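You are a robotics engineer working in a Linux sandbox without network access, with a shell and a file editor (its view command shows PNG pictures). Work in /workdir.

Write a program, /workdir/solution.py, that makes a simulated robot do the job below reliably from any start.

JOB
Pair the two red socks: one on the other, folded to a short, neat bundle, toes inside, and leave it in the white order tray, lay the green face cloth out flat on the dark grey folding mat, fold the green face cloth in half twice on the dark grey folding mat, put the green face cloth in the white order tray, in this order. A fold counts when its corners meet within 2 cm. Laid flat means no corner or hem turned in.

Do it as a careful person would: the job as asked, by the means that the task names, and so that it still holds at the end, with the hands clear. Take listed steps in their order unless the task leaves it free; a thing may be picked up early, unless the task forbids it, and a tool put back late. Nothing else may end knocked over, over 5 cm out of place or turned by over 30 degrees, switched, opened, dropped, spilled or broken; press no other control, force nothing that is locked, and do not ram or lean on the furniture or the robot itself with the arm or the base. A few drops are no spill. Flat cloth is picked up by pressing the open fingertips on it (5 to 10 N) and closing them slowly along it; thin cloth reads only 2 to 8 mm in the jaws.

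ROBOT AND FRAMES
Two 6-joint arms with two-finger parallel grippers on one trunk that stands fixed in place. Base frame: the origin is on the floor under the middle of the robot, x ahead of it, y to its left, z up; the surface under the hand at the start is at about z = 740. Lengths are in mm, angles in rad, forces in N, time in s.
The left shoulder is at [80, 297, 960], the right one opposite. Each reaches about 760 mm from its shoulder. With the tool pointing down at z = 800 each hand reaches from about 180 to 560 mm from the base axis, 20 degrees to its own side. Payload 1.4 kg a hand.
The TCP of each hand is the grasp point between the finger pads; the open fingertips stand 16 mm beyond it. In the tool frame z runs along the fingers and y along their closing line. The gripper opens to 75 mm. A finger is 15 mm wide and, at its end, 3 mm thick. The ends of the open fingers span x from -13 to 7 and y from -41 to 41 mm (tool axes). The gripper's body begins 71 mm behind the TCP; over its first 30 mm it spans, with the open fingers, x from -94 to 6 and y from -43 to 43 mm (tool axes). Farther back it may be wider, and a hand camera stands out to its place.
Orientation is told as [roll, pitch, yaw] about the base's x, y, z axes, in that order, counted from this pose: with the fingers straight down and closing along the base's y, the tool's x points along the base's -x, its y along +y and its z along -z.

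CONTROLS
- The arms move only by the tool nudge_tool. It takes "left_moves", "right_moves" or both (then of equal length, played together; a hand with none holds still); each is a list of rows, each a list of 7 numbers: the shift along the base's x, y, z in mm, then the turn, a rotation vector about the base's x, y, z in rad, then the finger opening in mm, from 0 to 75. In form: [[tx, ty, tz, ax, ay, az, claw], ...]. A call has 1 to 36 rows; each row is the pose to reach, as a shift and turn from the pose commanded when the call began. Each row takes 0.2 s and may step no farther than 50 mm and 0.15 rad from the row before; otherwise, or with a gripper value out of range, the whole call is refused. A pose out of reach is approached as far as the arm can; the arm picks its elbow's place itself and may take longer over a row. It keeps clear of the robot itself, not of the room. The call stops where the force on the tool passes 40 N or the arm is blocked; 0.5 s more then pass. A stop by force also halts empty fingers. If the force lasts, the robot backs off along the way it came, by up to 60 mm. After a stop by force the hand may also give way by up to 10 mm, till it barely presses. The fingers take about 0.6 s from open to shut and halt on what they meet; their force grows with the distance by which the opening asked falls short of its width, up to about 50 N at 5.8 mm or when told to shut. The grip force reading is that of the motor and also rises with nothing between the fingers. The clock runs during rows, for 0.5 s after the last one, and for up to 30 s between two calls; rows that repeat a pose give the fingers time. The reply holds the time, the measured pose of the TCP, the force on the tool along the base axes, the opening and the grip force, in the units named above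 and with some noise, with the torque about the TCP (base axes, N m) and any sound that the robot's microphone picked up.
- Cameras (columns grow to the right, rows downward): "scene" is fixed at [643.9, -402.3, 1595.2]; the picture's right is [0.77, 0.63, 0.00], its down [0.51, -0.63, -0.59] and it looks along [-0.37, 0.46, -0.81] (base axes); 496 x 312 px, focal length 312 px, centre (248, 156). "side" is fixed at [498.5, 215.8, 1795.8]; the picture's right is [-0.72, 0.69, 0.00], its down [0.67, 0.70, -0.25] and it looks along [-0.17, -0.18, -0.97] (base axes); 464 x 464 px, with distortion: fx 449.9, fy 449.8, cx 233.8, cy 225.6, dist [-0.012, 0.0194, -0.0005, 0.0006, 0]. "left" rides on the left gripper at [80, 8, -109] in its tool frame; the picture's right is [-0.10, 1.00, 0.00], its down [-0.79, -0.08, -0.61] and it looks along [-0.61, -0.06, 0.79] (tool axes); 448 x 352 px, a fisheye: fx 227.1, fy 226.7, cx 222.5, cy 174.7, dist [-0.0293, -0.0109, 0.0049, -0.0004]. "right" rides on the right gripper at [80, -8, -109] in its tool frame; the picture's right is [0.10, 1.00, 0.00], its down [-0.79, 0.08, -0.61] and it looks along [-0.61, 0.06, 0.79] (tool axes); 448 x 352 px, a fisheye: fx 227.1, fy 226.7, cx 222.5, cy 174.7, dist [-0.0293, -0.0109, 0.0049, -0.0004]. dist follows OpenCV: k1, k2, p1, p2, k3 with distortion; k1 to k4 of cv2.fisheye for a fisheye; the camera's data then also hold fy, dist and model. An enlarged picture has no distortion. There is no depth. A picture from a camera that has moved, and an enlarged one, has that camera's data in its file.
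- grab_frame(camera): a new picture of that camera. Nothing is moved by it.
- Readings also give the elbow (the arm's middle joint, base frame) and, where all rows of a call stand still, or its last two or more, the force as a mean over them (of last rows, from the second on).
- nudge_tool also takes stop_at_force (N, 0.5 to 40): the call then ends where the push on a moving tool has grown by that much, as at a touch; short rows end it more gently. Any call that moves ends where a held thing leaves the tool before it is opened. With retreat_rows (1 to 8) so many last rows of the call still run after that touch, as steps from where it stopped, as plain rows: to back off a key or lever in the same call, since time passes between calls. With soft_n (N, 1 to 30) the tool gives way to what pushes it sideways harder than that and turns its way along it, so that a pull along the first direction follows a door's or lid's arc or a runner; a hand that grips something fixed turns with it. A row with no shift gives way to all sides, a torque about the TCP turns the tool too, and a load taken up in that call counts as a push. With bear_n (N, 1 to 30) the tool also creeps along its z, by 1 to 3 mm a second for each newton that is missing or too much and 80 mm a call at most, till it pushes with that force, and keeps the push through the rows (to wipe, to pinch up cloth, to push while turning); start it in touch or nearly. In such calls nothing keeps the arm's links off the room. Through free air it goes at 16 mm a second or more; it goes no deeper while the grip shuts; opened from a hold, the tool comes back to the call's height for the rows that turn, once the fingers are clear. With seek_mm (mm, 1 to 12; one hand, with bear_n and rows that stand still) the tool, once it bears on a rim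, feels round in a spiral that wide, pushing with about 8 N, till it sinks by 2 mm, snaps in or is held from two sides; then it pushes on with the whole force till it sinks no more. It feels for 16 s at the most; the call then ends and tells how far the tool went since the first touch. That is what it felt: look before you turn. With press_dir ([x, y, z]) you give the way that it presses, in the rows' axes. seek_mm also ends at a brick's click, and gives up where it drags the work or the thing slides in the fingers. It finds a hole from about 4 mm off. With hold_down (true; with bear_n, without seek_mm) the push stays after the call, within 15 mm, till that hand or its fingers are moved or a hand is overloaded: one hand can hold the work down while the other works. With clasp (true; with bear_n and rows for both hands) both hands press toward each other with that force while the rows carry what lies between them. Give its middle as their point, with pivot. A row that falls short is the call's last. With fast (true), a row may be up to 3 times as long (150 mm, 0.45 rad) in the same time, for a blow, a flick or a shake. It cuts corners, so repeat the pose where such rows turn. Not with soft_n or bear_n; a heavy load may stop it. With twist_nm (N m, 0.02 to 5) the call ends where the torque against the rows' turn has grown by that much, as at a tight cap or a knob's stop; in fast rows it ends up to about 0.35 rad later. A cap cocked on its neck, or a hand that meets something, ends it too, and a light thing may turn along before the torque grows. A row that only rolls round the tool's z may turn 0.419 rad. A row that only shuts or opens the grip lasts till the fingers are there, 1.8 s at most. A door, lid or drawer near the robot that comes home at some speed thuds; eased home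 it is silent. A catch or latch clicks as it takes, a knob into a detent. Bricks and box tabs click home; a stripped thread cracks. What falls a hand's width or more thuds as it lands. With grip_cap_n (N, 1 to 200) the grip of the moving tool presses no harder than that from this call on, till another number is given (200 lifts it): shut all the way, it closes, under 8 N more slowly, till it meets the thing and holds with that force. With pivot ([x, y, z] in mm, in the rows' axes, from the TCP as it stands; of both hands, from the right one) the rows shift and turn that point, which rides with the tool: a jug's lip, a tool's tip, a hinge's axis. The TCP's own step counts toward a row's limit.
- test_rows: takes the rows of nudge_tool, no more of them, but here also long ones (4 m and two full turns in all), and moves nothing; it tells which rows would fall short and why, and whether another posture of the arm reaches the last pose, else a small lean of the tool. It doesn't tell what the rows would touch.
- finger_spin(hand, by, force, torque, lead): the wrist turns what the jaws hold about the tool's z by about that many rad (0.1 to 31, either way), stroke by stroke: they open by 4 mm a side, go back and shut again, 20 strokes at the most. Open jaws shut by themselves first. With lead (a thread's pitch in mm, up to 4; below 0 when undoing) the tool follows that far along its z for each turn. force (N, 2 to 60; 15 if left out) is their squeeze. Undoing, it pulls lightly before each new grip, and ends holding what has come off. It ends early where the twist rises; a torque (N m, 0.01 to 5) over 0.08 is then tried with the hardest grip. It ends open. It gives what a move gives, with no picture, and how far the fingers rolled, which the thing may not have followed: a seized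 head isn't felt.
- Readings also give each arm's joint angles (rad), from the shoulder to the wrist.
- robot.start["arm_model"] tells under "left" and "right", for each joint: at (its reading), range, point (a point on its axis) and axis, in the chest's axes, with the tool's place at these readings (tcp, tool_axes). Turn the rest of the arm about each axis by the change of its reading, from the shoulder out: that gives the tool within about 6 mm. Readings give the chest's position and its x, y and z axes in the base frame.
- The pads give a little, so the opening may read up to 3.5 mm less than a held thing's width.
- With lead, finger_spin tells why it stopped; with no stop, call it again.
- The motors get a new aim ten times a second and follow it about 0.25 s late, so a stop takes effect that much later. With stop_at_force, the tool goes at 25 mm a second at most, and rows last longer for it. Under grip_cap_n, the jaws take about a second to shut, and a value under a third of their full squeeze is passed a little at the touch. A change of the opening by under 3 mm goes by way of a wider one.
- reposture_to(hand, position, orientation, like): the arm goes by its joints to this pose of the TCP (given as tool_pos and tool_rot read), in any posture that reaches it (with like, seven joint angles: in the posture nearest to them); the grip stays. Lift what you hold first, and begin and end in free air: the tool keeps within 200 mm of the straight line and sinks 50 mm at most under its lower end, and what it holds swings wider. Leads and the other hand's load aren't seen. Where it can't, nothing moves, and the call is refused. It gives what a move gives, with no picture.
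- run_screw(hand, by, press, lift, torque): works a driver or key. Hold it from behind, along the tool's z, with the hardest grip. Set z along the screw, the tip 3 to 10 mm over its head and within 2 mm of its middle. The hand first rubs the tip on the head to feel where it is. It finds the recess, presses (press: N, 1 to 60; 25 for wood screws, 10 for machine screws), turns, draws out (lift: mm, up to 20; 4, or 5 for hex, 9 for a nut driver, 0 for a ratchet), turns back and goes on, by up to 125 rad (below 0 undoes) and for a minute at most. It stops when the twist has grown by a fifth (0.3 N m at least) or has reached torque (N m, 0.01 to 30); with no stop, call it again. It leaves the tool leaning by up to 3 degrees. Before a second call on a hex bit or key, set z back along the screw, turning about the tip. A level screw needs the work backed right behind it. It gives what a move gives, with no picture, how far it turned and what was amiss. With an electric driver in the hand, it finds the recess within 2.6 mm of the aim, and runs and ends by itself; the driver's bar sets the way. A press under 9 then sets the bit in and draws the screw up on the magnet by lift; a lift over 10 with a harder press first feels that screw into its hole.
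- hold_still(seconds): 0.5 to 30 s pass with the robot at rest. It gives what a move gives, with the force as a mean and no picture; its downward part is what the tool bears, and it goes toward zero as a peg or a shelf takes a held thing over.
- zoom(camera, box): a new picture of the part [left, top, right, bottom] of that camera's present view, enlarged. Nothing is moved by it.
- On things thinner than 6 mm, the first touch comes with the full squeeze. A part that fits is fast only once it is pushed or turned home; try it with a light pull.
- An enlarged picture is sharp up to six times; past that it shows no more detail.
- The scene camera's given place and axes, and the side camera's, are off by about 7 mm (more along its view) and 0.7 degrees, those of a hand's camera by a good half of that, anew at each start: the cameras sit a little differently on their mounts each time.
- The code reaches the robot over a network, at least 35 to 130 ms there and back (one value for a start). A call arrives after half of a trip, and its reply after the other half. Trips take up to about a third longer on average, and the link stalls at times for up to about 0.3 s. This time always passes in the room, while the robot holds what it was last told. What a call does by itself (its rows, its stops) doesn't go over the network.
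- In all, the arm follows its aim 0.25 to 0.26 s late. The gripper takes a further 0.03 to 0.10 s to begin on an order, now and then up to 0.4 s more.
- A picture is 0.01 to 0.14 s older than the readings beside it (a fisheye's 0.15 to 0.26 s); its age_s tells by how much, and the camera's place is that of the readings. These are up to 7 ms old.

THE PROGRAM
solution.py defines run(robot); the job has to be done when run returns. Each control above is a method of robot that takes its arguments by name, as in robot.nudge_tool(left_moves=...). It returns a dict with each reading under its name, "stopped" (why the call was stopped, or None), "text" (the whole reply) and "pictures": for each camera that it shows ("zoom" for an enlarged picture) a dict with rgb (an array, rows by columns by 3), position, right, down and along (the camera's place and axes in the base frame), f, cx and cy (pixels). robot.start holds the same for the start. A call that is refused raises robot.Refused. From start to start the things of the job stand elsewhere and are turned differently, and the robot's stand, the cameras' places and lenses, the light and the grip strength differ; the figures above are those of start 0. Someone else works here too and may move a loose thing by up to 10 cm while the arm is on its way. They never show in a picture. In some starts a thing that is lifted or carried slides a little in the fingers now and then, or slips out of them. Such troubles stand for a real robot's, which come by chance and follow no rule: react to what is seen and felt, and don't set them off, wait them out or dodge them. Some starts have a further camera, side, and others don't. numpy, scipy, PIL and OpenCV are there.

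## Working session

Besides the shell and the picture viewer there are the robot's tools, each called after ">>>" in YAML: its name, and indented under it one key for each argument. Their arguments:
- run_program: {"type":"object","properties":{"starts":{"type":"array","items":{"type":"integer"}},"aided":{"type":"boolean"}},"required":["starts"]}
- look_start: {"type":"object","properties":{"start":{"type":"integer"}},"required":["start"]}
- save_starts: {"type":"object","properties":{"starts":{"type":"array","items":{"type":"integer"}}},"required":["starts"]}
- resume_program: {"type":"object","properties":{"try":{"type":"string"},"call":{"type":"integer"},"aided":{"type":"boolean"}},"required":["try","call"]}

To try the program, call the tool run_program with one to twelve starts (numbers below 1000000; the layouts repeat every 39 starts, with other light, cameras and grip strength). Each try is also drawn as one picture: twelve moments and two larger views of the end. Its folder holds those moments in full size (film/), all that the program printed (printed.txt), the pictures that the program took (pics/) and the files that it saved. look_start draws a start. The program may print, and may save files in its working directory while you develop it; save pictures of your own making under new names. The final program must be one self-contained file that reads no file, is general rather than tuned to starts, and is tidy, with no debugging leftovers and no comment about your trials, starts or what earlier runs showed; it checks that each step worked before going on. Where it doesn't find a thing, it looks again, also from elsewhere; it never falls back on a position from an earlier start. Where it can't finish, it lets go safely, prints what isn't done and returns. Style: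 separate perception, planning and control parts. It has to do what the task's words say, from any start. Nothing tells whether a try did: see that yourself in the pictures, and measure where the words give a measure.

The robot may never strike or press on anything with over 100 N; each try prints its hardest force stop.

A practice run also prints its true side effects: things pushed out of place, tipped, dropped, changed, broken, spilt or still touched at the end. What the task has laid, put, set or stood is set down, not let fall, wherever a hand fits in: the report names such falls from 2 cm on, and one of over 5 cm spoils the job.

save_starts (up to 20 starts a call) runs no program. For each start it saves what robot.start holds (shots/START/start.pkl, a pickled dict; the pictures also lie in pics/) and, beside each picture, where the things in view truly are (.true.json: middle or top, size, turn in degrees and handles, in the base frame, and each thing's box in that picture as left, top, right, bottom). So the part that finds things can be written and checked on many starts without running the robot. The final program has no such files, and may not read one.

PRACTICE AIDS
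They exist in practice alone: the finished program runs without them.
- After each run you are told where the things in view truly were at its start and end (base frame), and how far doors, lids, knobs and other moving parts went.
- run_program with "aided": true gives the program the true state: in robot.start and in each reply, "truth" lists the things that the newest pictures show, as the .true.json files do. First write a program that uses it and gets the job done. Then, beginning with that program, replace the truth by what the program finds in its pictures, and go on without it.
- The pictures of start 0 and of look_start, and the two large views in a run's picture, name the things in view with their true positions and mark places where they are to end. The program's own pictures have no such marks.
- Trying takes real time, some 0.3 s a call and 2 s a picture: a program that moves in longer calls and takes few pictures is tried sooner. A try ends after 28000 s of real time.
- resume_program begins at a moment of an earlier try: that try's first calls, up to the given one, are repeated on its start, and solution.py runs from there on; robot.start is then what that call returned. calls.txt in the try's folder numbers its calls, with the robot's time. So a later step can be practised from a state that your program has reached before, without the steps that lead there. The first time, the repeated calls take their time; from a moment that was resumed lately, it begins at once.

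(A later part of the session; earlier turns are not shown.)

View /workdir/dev/m1.png

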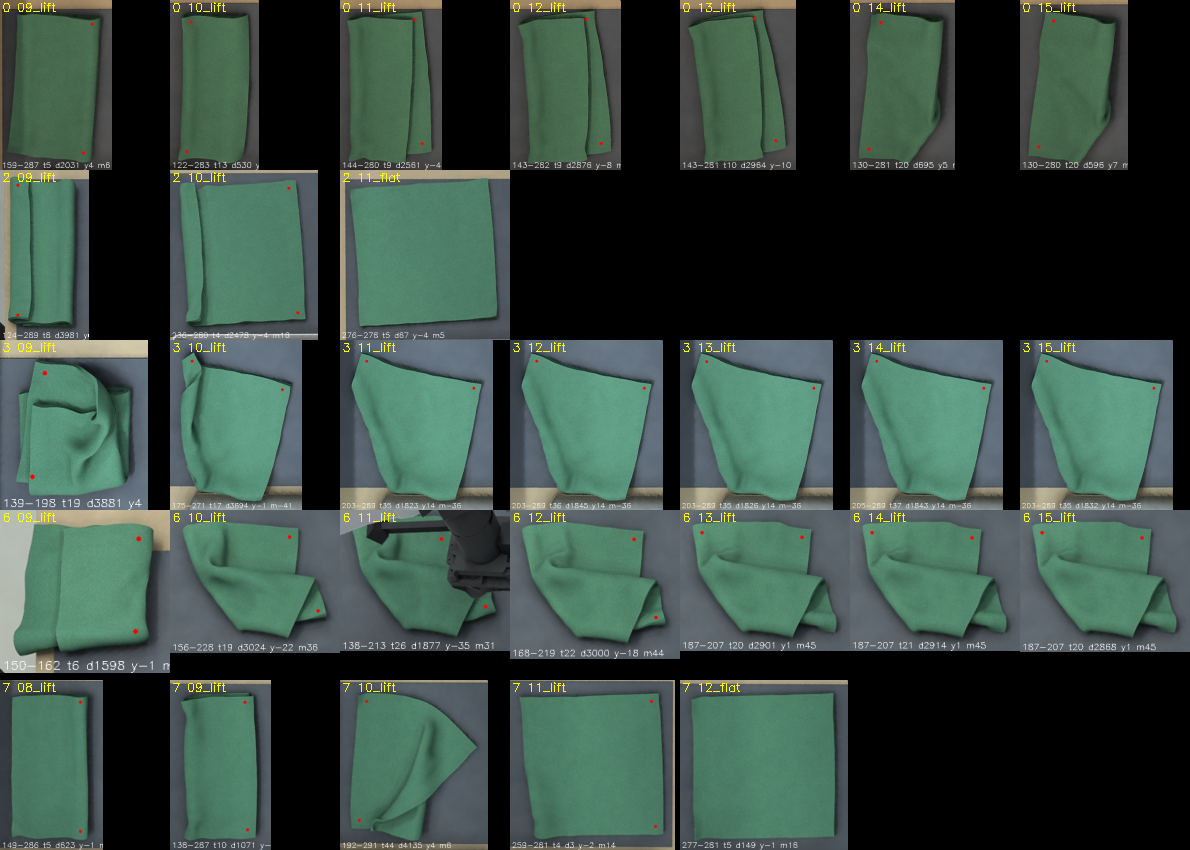

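```bash
cd /workdir && cat dev/build.sh && wc -l src/*.py dev/*.py && cat src/p0_head.py
```

```text
#!/bin/bash
cd /workdir; cat src/p*.py > dev/work.py
   254 src/p0_head.py
   210 src/p1_calib.py
    51 src/p2_socks.py
   102 src/p3_cloth.py
   174 src/p4_plan.py
   207 src/p5_control.py
    38 src/p6_job.py
    73 dev/bot.py
    86 dev/calib.py
    25 dev/col.py
    37 dev/exp.py
    71 dev/exp2.py
    54 dev/exp3.py
    10 dev/grid.py
    45 dev/handerr.py
    55 dev/hook.py
    85 dev/lib.py
    11 dev/mont.py
   221 dev/old_p0.py
    10 dev/pinches.py
    15 dev/reach.py
    15 dev/rows.py
     5 dev/show.py
    20 dev/stiff.py
    14 dev/summ.py
    24 dev/t1.py
    16 dev/t2.py
    15 dev/tips.py
    14 dev/tipstat.py
    15 dev/viz.py
  1036 dev/work.py
  3008 total
"""Pairs two socks, lays out and folds a face cloth, and puts both in the order tray.

Lengths are in mm and angles in rad, in the robot's base frame.
"""
from collections import namedtuple
from itertools import combinations, permutations, product

import cv2
import numpy as np
from scipy import ndimage, sparse
from scipy.optimize import least_squares
from scipy.sparse.csgraph import dijkstra
from scipy.spatial import cKDTree
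from scipy.spatial.transform import Rotation

HANDS = ("left", "right")
SIDE = {"left": 1.0, "right": -1.0}
MAT_Z = 742.0                       # height of the work surface
TRAY_HEIGHT = 40.0
TRAY_SIZE = (340.0, 210.0)
CLOTH_SIDE = 278.0
TIP = np.array([3.0, 0.0, 16.0])    # middle between the fingertips, in the tool frame
UP = np.array([0.0, 0.0, 1.0])


class Unfinished(Exception):
    """A step of the job could not be done."""


# ======================================================================================
# Geometry
# ======================================================================================

Pose = namedtuple("Pose", "p R")


def turn(vector):
    vector = np.asarray(vector, float)
    if vector.ndim == 1:
        return cv2.Rodrigues(vector)[0]
    return Rotation.from_rotvec(vector.reshape(-1, 3)).as_matrix().reshape(vector.shape + (3,))


def turn_vector(matrix):
    return Rotation.from_matrix(matrix).as_rotvec()


def length(v):
    return np.linalg.norm(v, axis=-1)


def dot(a, b):
    return (a * b).sum(-1)


def unit(v):
    return v / (np.linalg.norm(v, axis=-1, keepdims=True) + 1e-9)


def heading(v):
    return np.arctan2(v[..., 1], v[..., 0])


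def direction(angle):
    return np.stack([np.cos(angle), np.sin(angle)], -1)


def left_of(v):
    return np.stack([-v[..., 1], v[..., 0]], -1)


def wrap(angle, period=2 * np.pi):
    return (angle + period / 2) % period - period / 2


def at_height(xy, z):
    xy = np.asarray(xy, float)[..., :2]
    return np.concatenate([xy, np.full(xy.shape[:-1] + (1,), float(z))], -1)


def tool_at(tip):
    """The TCP's pose for a pose of the fingertips."""
    return Pose(tip.p - tip.R @ TIP, tip.R)


def tool_axes(yaw, lean=0.0):
    """Tool turned by yaw about the vertical, its fingers leaning that way; the closing line is level."""
    return turn(np.multiply.outer(yaw, UP)) @ turn(np.multiply.outer(lean, [0, -1, 0])) @ np.diag([-1.0, 1.0, -1.0])


class Rect(namedtuple("Rect", "x y yaw long wide")):
    """A rectangle on the table."""

    @property
    def centre(self):
        return np.array([self.x, self.y])

    @property
    def axes(self):
        return np.array([direction(self.yaw), direction(self.yaw + np.pi / 2)])

    @property
    def corners(self):
        signs = np.array([[-1, -1], [1, -1], [1, 1], [-1, 1]])
        return self.centre + (signs * [self.long / 2, self.wide / 2]) @ self.axes

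    def margin(self, points):
        """How far inside the rectangle the points lie."""
        local = (np.asarray(points)[..., :2] - self.centre) @ self.axes.T
        return (np.array([self.long, self.wide]) / 2 - np.abs(local)).min(-1)

    @staticmethod
    def around(points):
        (x, y), (a, b), degrees = cv2.minAreaRect(np.asarray(points, np.float32))
        yaw = np.radians(degrees) + (np.pi / 2 if b > a else 0)
        return Rect(x, y, wrap(yaw, np.pi), max(a, b), min(a, b))


class View:
    """A picture with the camera that took it."""

    def __init__(self, picture):
        self.rgb = picture["rgb"]
        self.position = np.array(picture["position"], float)
        u, _, v = np.linalg.svd([picture["right"], picture["down"], picture["along"]])
        self.axes = u @ v
        self.focal = np.array([picture["f"], picture.get("fy", picture["f"])])
        self.middle = np.array([picture["cx"], picture["cy"]]) - 0.5
        self.dist = picture.get("dist")
        self.fisheye = picture.get("model") == "fisheye"

    def placed(self, position, axes):
        view = View.__new__(View)
        view.__dict__.update(self.__dict__, position=position, axes=axes)
        return view

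    def _distort(self, xy):
        if self.dist is None:
            return xy
        r2 = (xy ** 2).sum(-1, keepdims=True)
        if self.fisheye:
            return xy * (1 + r2 * np.polyval(self.dist[::-1], r2))
        k1, k2, p1, p2, k3 = self.dist
        cross = 2 * xy[..., :1] * xy[..., 1:]
        return xy * (1 + r2 * (k1 + r2 * (k2 + r2 * k3))) + cross * [p1, p2] + (r2 + 2 * xy ** 2) * [p2, p1]

    def pixels(self, points):
        q = (np.asarray(points, float) - self.position) @ self.axes.T
        if self.fisheye:
            xy = unit(q[..., :2]) * np.arctan2(length(q[..., :2]), q[..., 2])[..., None]
        else:
            xy = q[..., :2] / np.maximum(q[..., 2:], 1e-3)
        return self._distort(xy) * self.focal + self.middle

    def rays(self, pixels):
        seen = (np.asarray(pixels, float) - self.middle) / self.focal
        xy = seen
        for _ in range(0 if self.dist is None else 6):
            xy = xy + seen - self._distort(xy)
        if self.fisheye:
            angle = length(xy)[..., None]
            return np.concatenate([unit(xy) * np.sin(angle), np.cos(angle)], -1) @ self.axes
        return unit(np.concatenate([xy, np.ones_like(xy[..., :1])], -1)) @ self.axes

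    def on_plane(self, pixels, z):
        rays = self.rays(pixels)
        return (self.position + rays * (z - self.position[2]) / rays[..., 2:])[..., :2]

    def sample(self, image, points):
        """Values of an image of this view at points in space; NaN outside the picture."""
        uv = self.pixels(points)
        return ndimage.map_coordinates(np.asarray(image, np.float32), [uv[..., 1], uv[..., 0]],
                                       order=1, cval=np.nan)


class Grid:
    """A square-celled map of a part of the table; columns run along x and rows along y."""

    def __init__(self, low, high, cell):
        self.low, self.cell = np.asarray(low, float), cell
        self.xy = np.stack(np.meshgrid(np.arange(low[0], high[0], cell), np.arange(low[1], high[1], cell)), -1)

    def warp(self, view, z):
        uv = view.pixels(at_height(self.xy, z)).astype(np.float32)
        return cv2.remap(view.rgb, uv[..., 0], uv[..., 1], cv2.INTER_LINEAR)

    def place(self, cells):
        return self.low + np.asarray(cells, float) * self.cell

    def cells(self, xy):
        return (np.asarray(xy, float)[..., :2] - self.low) / self.cell

    def outline(self, mask):
        """The outer contour of a mask's largest part, anticlockwise."""
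        contours, _ = cv2.findContours(mask.astype(np.uint8), cv2.RETR_EXTERNAL, cv2.CHAIN_APPROX_NONE)
        contour = max(contours, key=cv2.contourArea)
        return self.place(contour[::1 if cv2.contourArea(contour, True) > 0 else -1, 0])


class Kinematics:
    """An arm: a swing, three pitch joints, a sideways wrist joint and a roll. Poses may be stacked."""

    # Balls that cover the fingers, the gripper and its camera (tool frame), then the wrist and the forearm.
    GRIPPER = np.array([[-6, 0, -20], [-22, 30, -92], [-22, -30, -92], [-74, 32, -92], [-74, -32, -92],
                        [-44, 0, -140], [35, 0, -125], [92, 0, -122]])
    RADII = np.array([24, 28, 28, 30, 30, 32, 14, 16, 36, 38, 40, 40, 40, 40])

    def __init__(self, model, chest):
        used = [i for i, axis in enumerate(model["axis"]) if length(np.array(axis)) > 0.5]
        points = np.array(model["point"])[used] + chest
        R = Rotation.from_matrix(np.array(model["tool_axes"]).T).as_matrix()
        knuckle = points[5] + R[:, 2] * ((points[4] - points[5]) @ R[:, 2])
        self.base = at_height(points[0], points[1, 2])
        self.shoulder = length(points[1] - self.base)
        self.links = length(np.diff([*points[1:4], knuckle], axis=0))
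        self.knuckle = R.T @ (knuckle - model["tcp"] - chest)
        rest = self._bends(np.array([*points[1:4], knuckle]), unit(points[1] - self.base))
        self.limits = (np.array(model["range"]) - np.array(model["at"])[:, None])[used[1:4]] + rest[:, None]
        self.limits[1, 0] = 0.2         # the elbow is never asked to stretch right out
        self.most_roll = model["range"][used[5]][1]

    @staticmethod
    def _bends(joints, out):
        links = np.diff(joints, axis=-2)
        return wrap(np.diff(np.arctan2(-links[..., 2], dot(links, out[..., None, :])), axis=-1, prepend=0))

    def solve(self, tool):
        """The places of shoulder, elbow, wrist and knuckle, the least angle to a pitch limit, and the roll."""
        knuckle, fingers = tool.p + tool.R @ self.knuckle, tool.R[..., 2]
        out = unit((knuckle - self.base) * [1, 1, 0])
        across = np.cross(UP, out)
        link = unit(fingers - dot(fingers, across)[..., None] * across)
        shoulder, wrist = self.base + self.shoulder * out, knuckle - self.links[2] * link
        span, way = length(wrist - shoulder)[..., None], unit(wrist - shoulder)
        along = (span ** 2 + self.links[0] ** 2 - self.links[1] ** 2) / (2 * span)
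        elbow = shoulder + along * way + np.sqrt(np.maximum(self.links[0] ** 2 - along ** 2, 0)) * np.cross(way, across)
        joints = np.stack([shoulder, elbow, wrist, knuckle], -2)
        bends = self._bends(joints, out)
        slack = np.minimum(bends - self.limits[:, 0], self.limits[:, 1] - bends).min(-1)
        back = np.cross(across, link)
        return joints, slack, np.arctan2(-dot(back, tool.R[..., 1]), dot(back, tool.R[..., 0]))

    def jacobian(self, tool):
        joints = self.solve(tool)[0]
        across = unit(np.cross(UP, joints[0] - self.base))
        axes = np.array([UP, across, across, across, unit(np.cross(across, tool.R[:, 2])), tool.R[:, 2]])
        return np.vstack([np.cross(axes, tool.p - np.array([self.base, *joints, joints[3]])).T, axes.T])

    def balls(self, tool):
        joints = self.solve(tool)[0]
        shoulder, elbow, wrist, knuckle = np.moveaxis(joints, -2, 0)
        motor = knuckle + 85 * unit(np.cross(tool.R[..., 2], np.cross(UP, shoulder - self.base)))
        arm = np.stack([motor] + [wrist + share * (elbow - wrist) for share in np.linspace(0, 1, 5)], -2)
        return np.concatenate([tool.p[..., None, :] + self.GRIPPER @ np.swapaxes(tool.R, -1, -2), arm], -2)
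```

```bash
cd /workdir && cat src/p1_calib.py
```

```text
# ======================================================================================
# Perception: colours, the mat, and calibration against it
# ======================================================================================

def colours(rgb, blur=0.7):
    """Redness and yellowness (log ratios, so shade has no say) and brightness."""
    image = cv2.GaussianBlur(rgb.astype(np.float32), (0, 0), blur) + 3
    r, g, b = np.log(image).transpose(2, 0, 1)
    return r - g, (r + g) / 2 - b, image.mean(2)


def red_mask(rgb):
    redness, _, bright = colours(rgb)
    return (redness > 0.33) & (bright > 22)


def green_mask(rgb):
    redness, yellowness, bright = colours(rgb)
    return (redness < -0.31) & (yellowness > 0.45 * redness - 0.05) & (bright > 12)


def parts(mask, least):
    """Connected parts of a mask with at least so many cells, largest first."""
    count, labels, stats, _ = cv2.connectedComponentsWithStats(mask.astype(np.uint8), connectivity=4)
    order = sorted(range(1, count), key=lambda i: -stats[i, cv2.CC_STAT_AREA])
    return [labels == i for i in order if stats[i, cv2.CC_STAT_AREA] >= least]


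def opened(mask, size):
    disc = cv2.getStructuringElement(cv2.MORPH_ELLIPSE, (size, size))
    return cv2.morphologyEx(mask.astype(np.uint8), cv2.MORPH_OPEN, disc) > 0


def grown(mask, size):
    return cv2.dilate(mask.astype(np.uint8), cv2.getStructuringElement(cv2.MORPH_ELLIPSE, (size, size))) > 0


BENCH = Grid((100, -600), (900, 700), 2.0)


def bench_mask(redness, yellowness, bright):
    return (yellowness > 0.07) & (np.abs(redness - 0.04) < 0.15) & (bright > 70)


def find_tray(view):
    """The tray's rim: a bright line round a white area on the yellow bench. Parts of it may be hidden."""
    redness, yellowness, bright = colours(BENCH.warp(view, MAT_Z + TRAY_HEIGHT - 2), 0.8)
    bench = bench_mask(redness, yellowness, bright)
    if bench.sum() < 2000:
        return None
    level, tint = np.median(bright[bench]), np.median(yellowness[bench])
    pale = (yellowness < tint - 0.1) & (np.abs(redness) < 0.16)
    area = ((pale & (bright > 0.9 * level)).astype(np.float32) - (bench & (yellowness > tint - 0.07)))
    line = np.minimum(cv2.morphologyEx(np.log(bright), cv2.MORPH_TOPHAT, np.ones((9, 9))), 0.3) * (bright > 0.8 * level)
    around, best = Grid((-220, -220), (221, 221), BENCH.cell), (0.55, None)
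    for yaw in np.arange(-0.6, 0.61, 0.015):
        depth = Rect(0, 0, yaw, *TRAY_SIZE).margin(around.xy)
        inside, outside, rim = depth > 0, (depth < -2) & (depth > -16), np.exp(-((depth - 3) / 3) ** 2)
        score = cv2.filter2D(area, -1, inside / inside.sum() - 0.6 * outside / outside.sum(), borderType=0)
        score += cv2.filter2D(line, -1, 3 * rim / rim.sum(), borderType=0)
        if score.max() > best[0]:
            best = (score.max(), Rect(*BENCH.xy.reshape(-1, 2)[score.argmax()], yaw, *TRAY_SIZE))
    return best[1]


def find_mat(view):
    """The dark grey rectangle that the bench's yellow top surrounds, roughly."""
    top = BENCH.warp(view, MAT_Z)
    redness, yellowness, bright = colours(top, 1.0)
    bench = bench_mask(redness, yellowness, bright)
    if bench.sum() < 5000:
        return None
    level, tint = np.median(bright[bench]), np.median(yellowness[bench])
    grey = (np.abs(yellowness - tint + 0.36) < 0.15) & (np.abs(redness + 0.12) < 0.2)
    grey &= (bright > 0.33 * level) & (bright < 0.72 * level)
    best, best_score = None, 0.6
    for part in parts(opened(grey | grown(red_mask(top), 5), 9), 12000):
        rect = Rect.around(BENCH.xy[part])
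        rim = grown(part, 13) & ~grown(part, 5)
        score = part.sum() * BENCH.cell ** 2 / (rect.long * rect.wide) * min(1, 2 * bench[rim].mean())
        if score > best_score and rect.long < 520:
            best, best_score = rect, score
    return best


def mat_edges(view, mat, reach=45):
    """Pixels on the mat's edges near where they are expected, as (edge number, pixels)."""
    redness, yellowness, bright = colours(view.rgb)
    image = view.rgb.astype(np.float32)
    warmth = cv2.GaussianBlur(image[..., :2].mean(2) - image[..., 2], (0, 0), 0.6)
    across, found = np.arange(-reach, reach + 0.1, 0.5), []
    for number, (a, b) in enumerate(zip(mat.corners, np.roll(mat.corners, -1, 0))):
        along = np.arange(4, length(b - a) - 3, 4.0)
        points = at_height(a + along[:, None, None] * unit(b - a) - across[:, None] * left_of(unit(b - a)), MAT_Z)
        (red_in, red_out), (yellow_in, yellow_out), (bright_in, bright_out) = (
            (values[:, :-20], values[:, 20:]) for values in
            (view.sample(channel, points) for channel in (redness, yellowness, bright)))
        like_edge = (yellow_out - yellow_in > 0.2) & (np.abs(red_out - 0.04) < 0.2) & (np.abs(red_in + 0.12) < 0.18)
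        like_edge &= (bright_in > 0.38 * bright_out) & (bright_in < 0.8 * bright_out)
        slope = ndimage.gaussian_filter1d(view.sample(warmth, points), 3, axis=1, order=1)[:, 10:-10]
        slope = np.nan_to_num(np.where(like_edge, slope, 0))
        rows = np.nonzero(slope.max(1) > 1)[0]
        if len(rows) < 15:
            continue
        columns = slope[rows].argmax(1) + 10
        straight = on_one_line(along[rows], across[columns], 1.2)
        if straight.sum() >= 15:
            found.append((number, view.pixels(points[rows, columns][straight])))
    return found


def on_one_line(x, y, tolerance):
    """The largest set of points on one gently sloping line."""
    best = np.zeros(len(x), bool)
    for slope in np.arange(-0.2, 0.2, 0.004):
        rest = y - slope * x
        near = np.abs(rest[:, None] - rest) < tolerance
        best = max(best, near[near.sum(1).argmax()], key=np.sum)
    return best


def finger_end(sign, gap):
    return np.array([5.3, sign * (gap / 2 + 2.3), 16.0])


def find_fingertips(view, tool, gap):
    """Where the dark fingertips show in their hand's picture, as (side, pixel)."""
    bright, found = cv2.GaussianBlur(view.rgb.max(2).astype(np.float32), (0, 0), 0.5), []
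    for sign in (-1, 1):
        x, y = np.round(view.pixels(tool.p + tool.R @ finger_end(sign, gap))).astype(int) - [24, 22]
        window = bright[y:y + 62, x:x + 48]
        dark, behind = np.percentile(window, 6), np.median(window[:10])
        if behind < 1.8 * dark:
            continue
        finger = cv2.resize(window, None, fx=4, fy=4) < (dark + min(behind, 2.8 * dark)) / 2
        rows, columns = np.nonzero(parts(finger, 1)[0])
        end = rows < rows.min() + 8
        if rows.min() > 0 and np.ptp(columns[end]) < 32:
            found.append((sign, (np.array([columns[end].mean(), rows.min()]) + 0.5) / 4 - 0.5 + [x, y]))
    return found


Shot = namedtuple("Shot", "camera view edges tool jacobian tips gap")


class Calibration:
    """How far the cameras and the hands truly are from where they are said to be.

    A fixed camera has a shift and a turn. A hand has an offset for each joint, a shift and
    a turn of the whole arm, and a shift and a turn of its camera on the gripper.
    """

    FIXED_SPREAD = np.repeat([6.0, 0.009], 3)
    HAND_SPREAD = np.r_[np.repeat([0.015, 0.035], 3), np.repeat([6.0, 0.01, 4.0, 0.005], 3)]

    def __init__(self, cameras, mat):
        self.mat = mat
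        self.spread = {name: self.HAND_SPREAD if name in HANDS else self.FIXED_SPREAD for name in cameras}
        self.error = {name: 0 * spread for name, spread in self.spread.items()}

    def tool_error(self, hand, jacobian):
        error = self.error[hand]
        change = jacobian @ error[:6] + error[6:12]
        return change[:3], turn(change[3:])

    def true_tool(self, hand, read, jacobian):
        shift, twist = self.tool_error(hand, jacobian)
        return Pose(read.p + shift, twist @ read.R)

    def true_view(self, camera, view, tool=None, jacobian=None):
        error = self.error[camera]
        if camera not in HANDS:
            return view.placed(view.position + error[:3], view.axes @ turn(error[3:]))
        true = self.true_tool(camera, tool, jacobian)
        mount = tool.R.T @ (view.position - tool.p) + error[12:15]
        return view.placed(true.p + true.R @ mount, view.axes @ tool.R @ turn(error[15:]) @ true.R.T)

    def _misses(self, shot):
        view = self.true_view(shot.camera, shot.view, shot.tool, shot.jacobian)
        corners, misses = self.mat.corners, []
        for number, pixels in shot.edges:
            normal = left_of(unit(corners[(number + 1) % 4] - corners[number]))
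            off = (view.on_plane(pixels, MAT_Z) - corners[number]) @ normal
            misses.append(off / np.sqrt(len(off) * (1.5 if shot.camera in HANDS else 0.2)))
        for sign, pixel in shot.tips:
            true = self.true_tool(shot.camera, shot.tool, shot.jacobian)
            misses.append((view.pixels(true.p + true.R @ finger_end(sign, shot.gap)) - pixel) / 2)
        return misses

    def fit(self, shots):
        """Fits all errors and the mat to the mat's edges and the fingertips in the shots."""
        names, mat = list(self.spread), np.array(self.mat)
        splits = np.cumsum([len(self.spread[name]) for name in names])

        def misses(x):
            *errors, change = np.split(x, splits)
            self.error = {name: error * self.spread[name] for name, error in zip(names, errors)}
            self.mat = Rect(*(mat + change * [50, 50, 0.2, 50, 50]))
            return np.concatenate([x] + [miss for shot in shots for miss in self._misses(shot)])

        def outliers_lightly(squares):
            soft = 1 + squares / 0.5
            rho = np.array([0.5 * np.log(soft), 1 / soft, -2 / soft ** 2])
            rho[:, :splits[-1] + 5] = [squares[:splits[-1] + 5], np.ones(splits[-1] + 5), np.zeros(splits[-1] + 5)]
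            return rho

        rough = least_squares(misses, np.zeros(splits[-1] + 5), loss="soft_l1", max_nfev=8)
        misses(least_squares(misses, rough.x, loss=outliers_lightly, max_nfev=8).x)
```

```bash
cd /workdir && cat src/p2_socks.py src/p3_cloth.py
```

```text
# ======================================================================================
# Perception: socks
# ======================================================================================

class Sock(namedtuple("Sock", "toe heel cuff width points")):
    """A sock lying flat: its middle line from the toe by the heel to the cuff, and the points it covers."""

    @property
    def foot(self):
        return length(self.heel - self.toe)

    @property
    def size(self):
        return self.foot + length(self.cuff - self.heel)

    def at(self, s):
        """The point so far from the toe, and the way to the cuff there."""
        way = unit(self.heel - self.toe) if s < self.foot else unit(self.cuff - self.heel)
        return self.heel + (s - self.foot) * way, way


def read_sock(points, cell):
    """Fits a bent middle line to the points of a long strip; the blunter end is the cuff."""
    pairs = cKDTree(points).query_pairs(2.3 * cell, output_type="ndarray")
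    graph = sparse.coo_matrix((length(points[pairs[:, 0]] - points[pairs[:, 1]]), pairs.T), (len(points),) * 2)
    far = dijkstra(graph, False, 0)
    for _ in range(2):
        near, far = far, dijkstra(graph, False, np.where(np.isfinite(far), far, 0).argmax())
    share = near / (near + far)
    ends = []
    for half in (share, 1 - share):
        outer, inner = (points[(half > low) & (half < low + 0.12)].mean(0) for low in (0.14, 0.28))
        way, limb = unit(outer - inner), points[half < 0.42]
        for _ in range(3):
            along, across = (limb - outer) @ way, (limb - outer) @ left_of(way)
            stations = np.arange(along.max() - 105, along.max() - 35, 6.0)
            slices = [across[np.abs(along - s) < 3] for s in stations]
            known = [(s, (c.min() + c.max()) / 2, np.ptp(c)) for s, c in zip(stations, slices) if len(c)]
            s, middle, width = np.transpose(known)
            slope, offset = np.polyfit(s, middle, 1)
            outer, way = outer + offset * left_of(way), unit(way + slope * left_of(way))
        along = (limb - outer) @ way
        reach = np.percentile(along, 99.5)
        ends.append(((along > reach - 14).sum(), outer + reach * way, way, np.median(width) + cell))
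    (_, toe, toe_way, width), (_, cuff, cuff_way, _) = sorted(ends, key=lambda end: end[0])
    heel = points[np.abs(share - 0.5) < 0.03].mean(0)
    if abs(toe_way @ left_of(cuff_way)) > 0.3:
        heel = toe + toe_way * np.linalg.solve(np.c_[toe_way, -cuff_way], cuff - toe)[0]
    return Sock(toe, heel, cuff, width, points)


# ======================================================================================
# Perception: the face cloth
# ======================================================================================

Corner = namedtuple("Corner", "p inward angle score")


def evenly(outline, step=1.0):
    """A closed outline, smoothed a little and sampled at equal steps."""
    points = ndimage.gaussian_filter1d(outline, 1.2, axis=0, mode="wrap")
    points = np.vstack([points, points[:1]])
    along = np.r_[0, np.cumsum(length(np.diff(points, axis=0)))]
    return np.stack([np.interp(np.arange(0, along[-1], step), along, values) for values in points.T], -1)


def find_corners(outline):
    """The outline's outward bends, each scored by how much it looks like a corner of the cloth."""
    def bend(reach):
        return wrap(heading(np.roll(outline, -reach, 0) - outline) - heading(outline - np.roll(outline, reach, 0)))

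    sharp = bend(8) + bend(18)
    corners = []
    for peak in np.nonzero((sharp == ndimage.maximum_filter1d(sharp, 25, mode="wrap")) & (sharp > 0.9))[0]:
        lines, runs = [], []
        for sign in (-1, 1):
            side = outline[(peak + sign * np.arange(4, 150)) % len(outline)]
            way = np.linalg.svd(side[:24] - side[:24].mean(0))[2][0]
            way = way * np.sign(way @ (side[23] - side[0]))
            astray = np.abs((side - side[:24].mean(0)) @ left_of(way)) > 1.5 + 0.08 * np.arange(len(side))
            lines.append((side[:24].mean(0), way))
            runs.append(astray.argmax() if astray.any() else len(side))
        (a, way_a), (b, way_b) = lines
        angle = np.arccos(np.clip(way_a @ way_b, -1, 1))
        point, blunt = outline[peak], 10.0
        if 0.3 < angle < 2.6:
            crossing = a + way_a * np.linalg.solve(np.c_[way_a, -way_b], b - a)[0]
            blunt = length(crossing - point)
            point = crossing if blunt < 6 else point
        score = np.exp(-((angle - np.pi / 2) / 0.4) ** 2 - (max(blunt - 2.5, 0) / 3) ** 2)
        corners.append(Corner(point, unit(way_a + way_b), angle, score * np.prod(1 - np.exp(-np.array(runs) / 35))))
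    return corners


class Sight:
    """One thing as a picture shows it, mapped onto the plane that it lies in."""

    def __init__(self, grid, top, mask, z):
        self.grid, self.top, self.mask, self.z = grid, top, ndimage.binary_fill_holes(mask), z
        self.outline = evenly(grid.outline(self.mask))
        self.points = grid.xy[self.mask]
        self.centre = self.points.mean(0)
        self.area = len(self.points) * grid.cell ** 2

    def covers(self, xy):
        columns, rows = np.moveaxis(self.grid.cells(xy), -1, 0)
        return ndimage.map_coordinates(self.mask.astype(np.float32), [rows, columns], order=1)

    def shade(self):
        """Brightness against its surroundings within the thing, as a log ratio; creases show dark."""
        inside = cv2.erode(self.mask.astype(np.uint8), np.ones((7, 7))).astype(np.float32)
        level = np.log(colours(self.top, 1.0)[2])
        around = cv2.GaussianBlur(level * inside, (0, 0), 14) / (cv2.GaussianBlur(inside, (0, 0), 14) + 1e-6)
        return (level - around) * inside


def four_corners(outline):
    """The four-sided figure that the outline's straight sides make, anticlockwise."""
    corners = Rect.around(outline).corners
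    for _ in range(2):
        ends = []
        for a, b in zip(corners, np.roll(corners, -1, 0)):
            way = unit(b - a)
            along, aside = (outline - a) @ way, (outline - a) @ left_of(way)
            side = (np.abs(aside) < 25) & (along > 15) & (along < length(b - a) - 15)
            if side.sum() < 10:
                return corners
            slope, offset = np.polyfit(along[side], aside[side], 1)
            ends.append((a + offset * left_of(way), way + slope * left_of(way)))
        corners = np.array([p + u * np.linalg.solve(np.c_[u, -v], q - p)[0]
                            for (p, u), (q, v) in zip(ends, ends[-1:] + ends[:-1])])
    return corners


def drift(view, sight, colour, point, reach=20):
    """How far from the sight a hand's picture shows the thing around a point, and the share that still differs."""
    grid = Grid(point[:2] - 90, point[:2] + 90, 1.5)
    top = grid.warp(view, sight.z)
    seen = colour(top)
    known = (length(grid.xy - point[:2]) < 85) & (view.pixels(at_height(grid.xy, sight.z))[..., 1] < 150)
    known &= top.max(2) > 0
    xy, seen = grid.xy[known], seen[known]

    def differs(shift):
        return np.abs(sight.covers(xy - shift) - seen).mean()

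    best = np.zeros(2)
    for step in (reach / 3, reach / 9, reach / 27):
        best = min((best + step * np.array(s) for s in product(range(-2, 3), repeat=2)),
                   key=lambda shift: differs(shift) + 4e-5 * shift @ shift)
    return best, differs(best)
```

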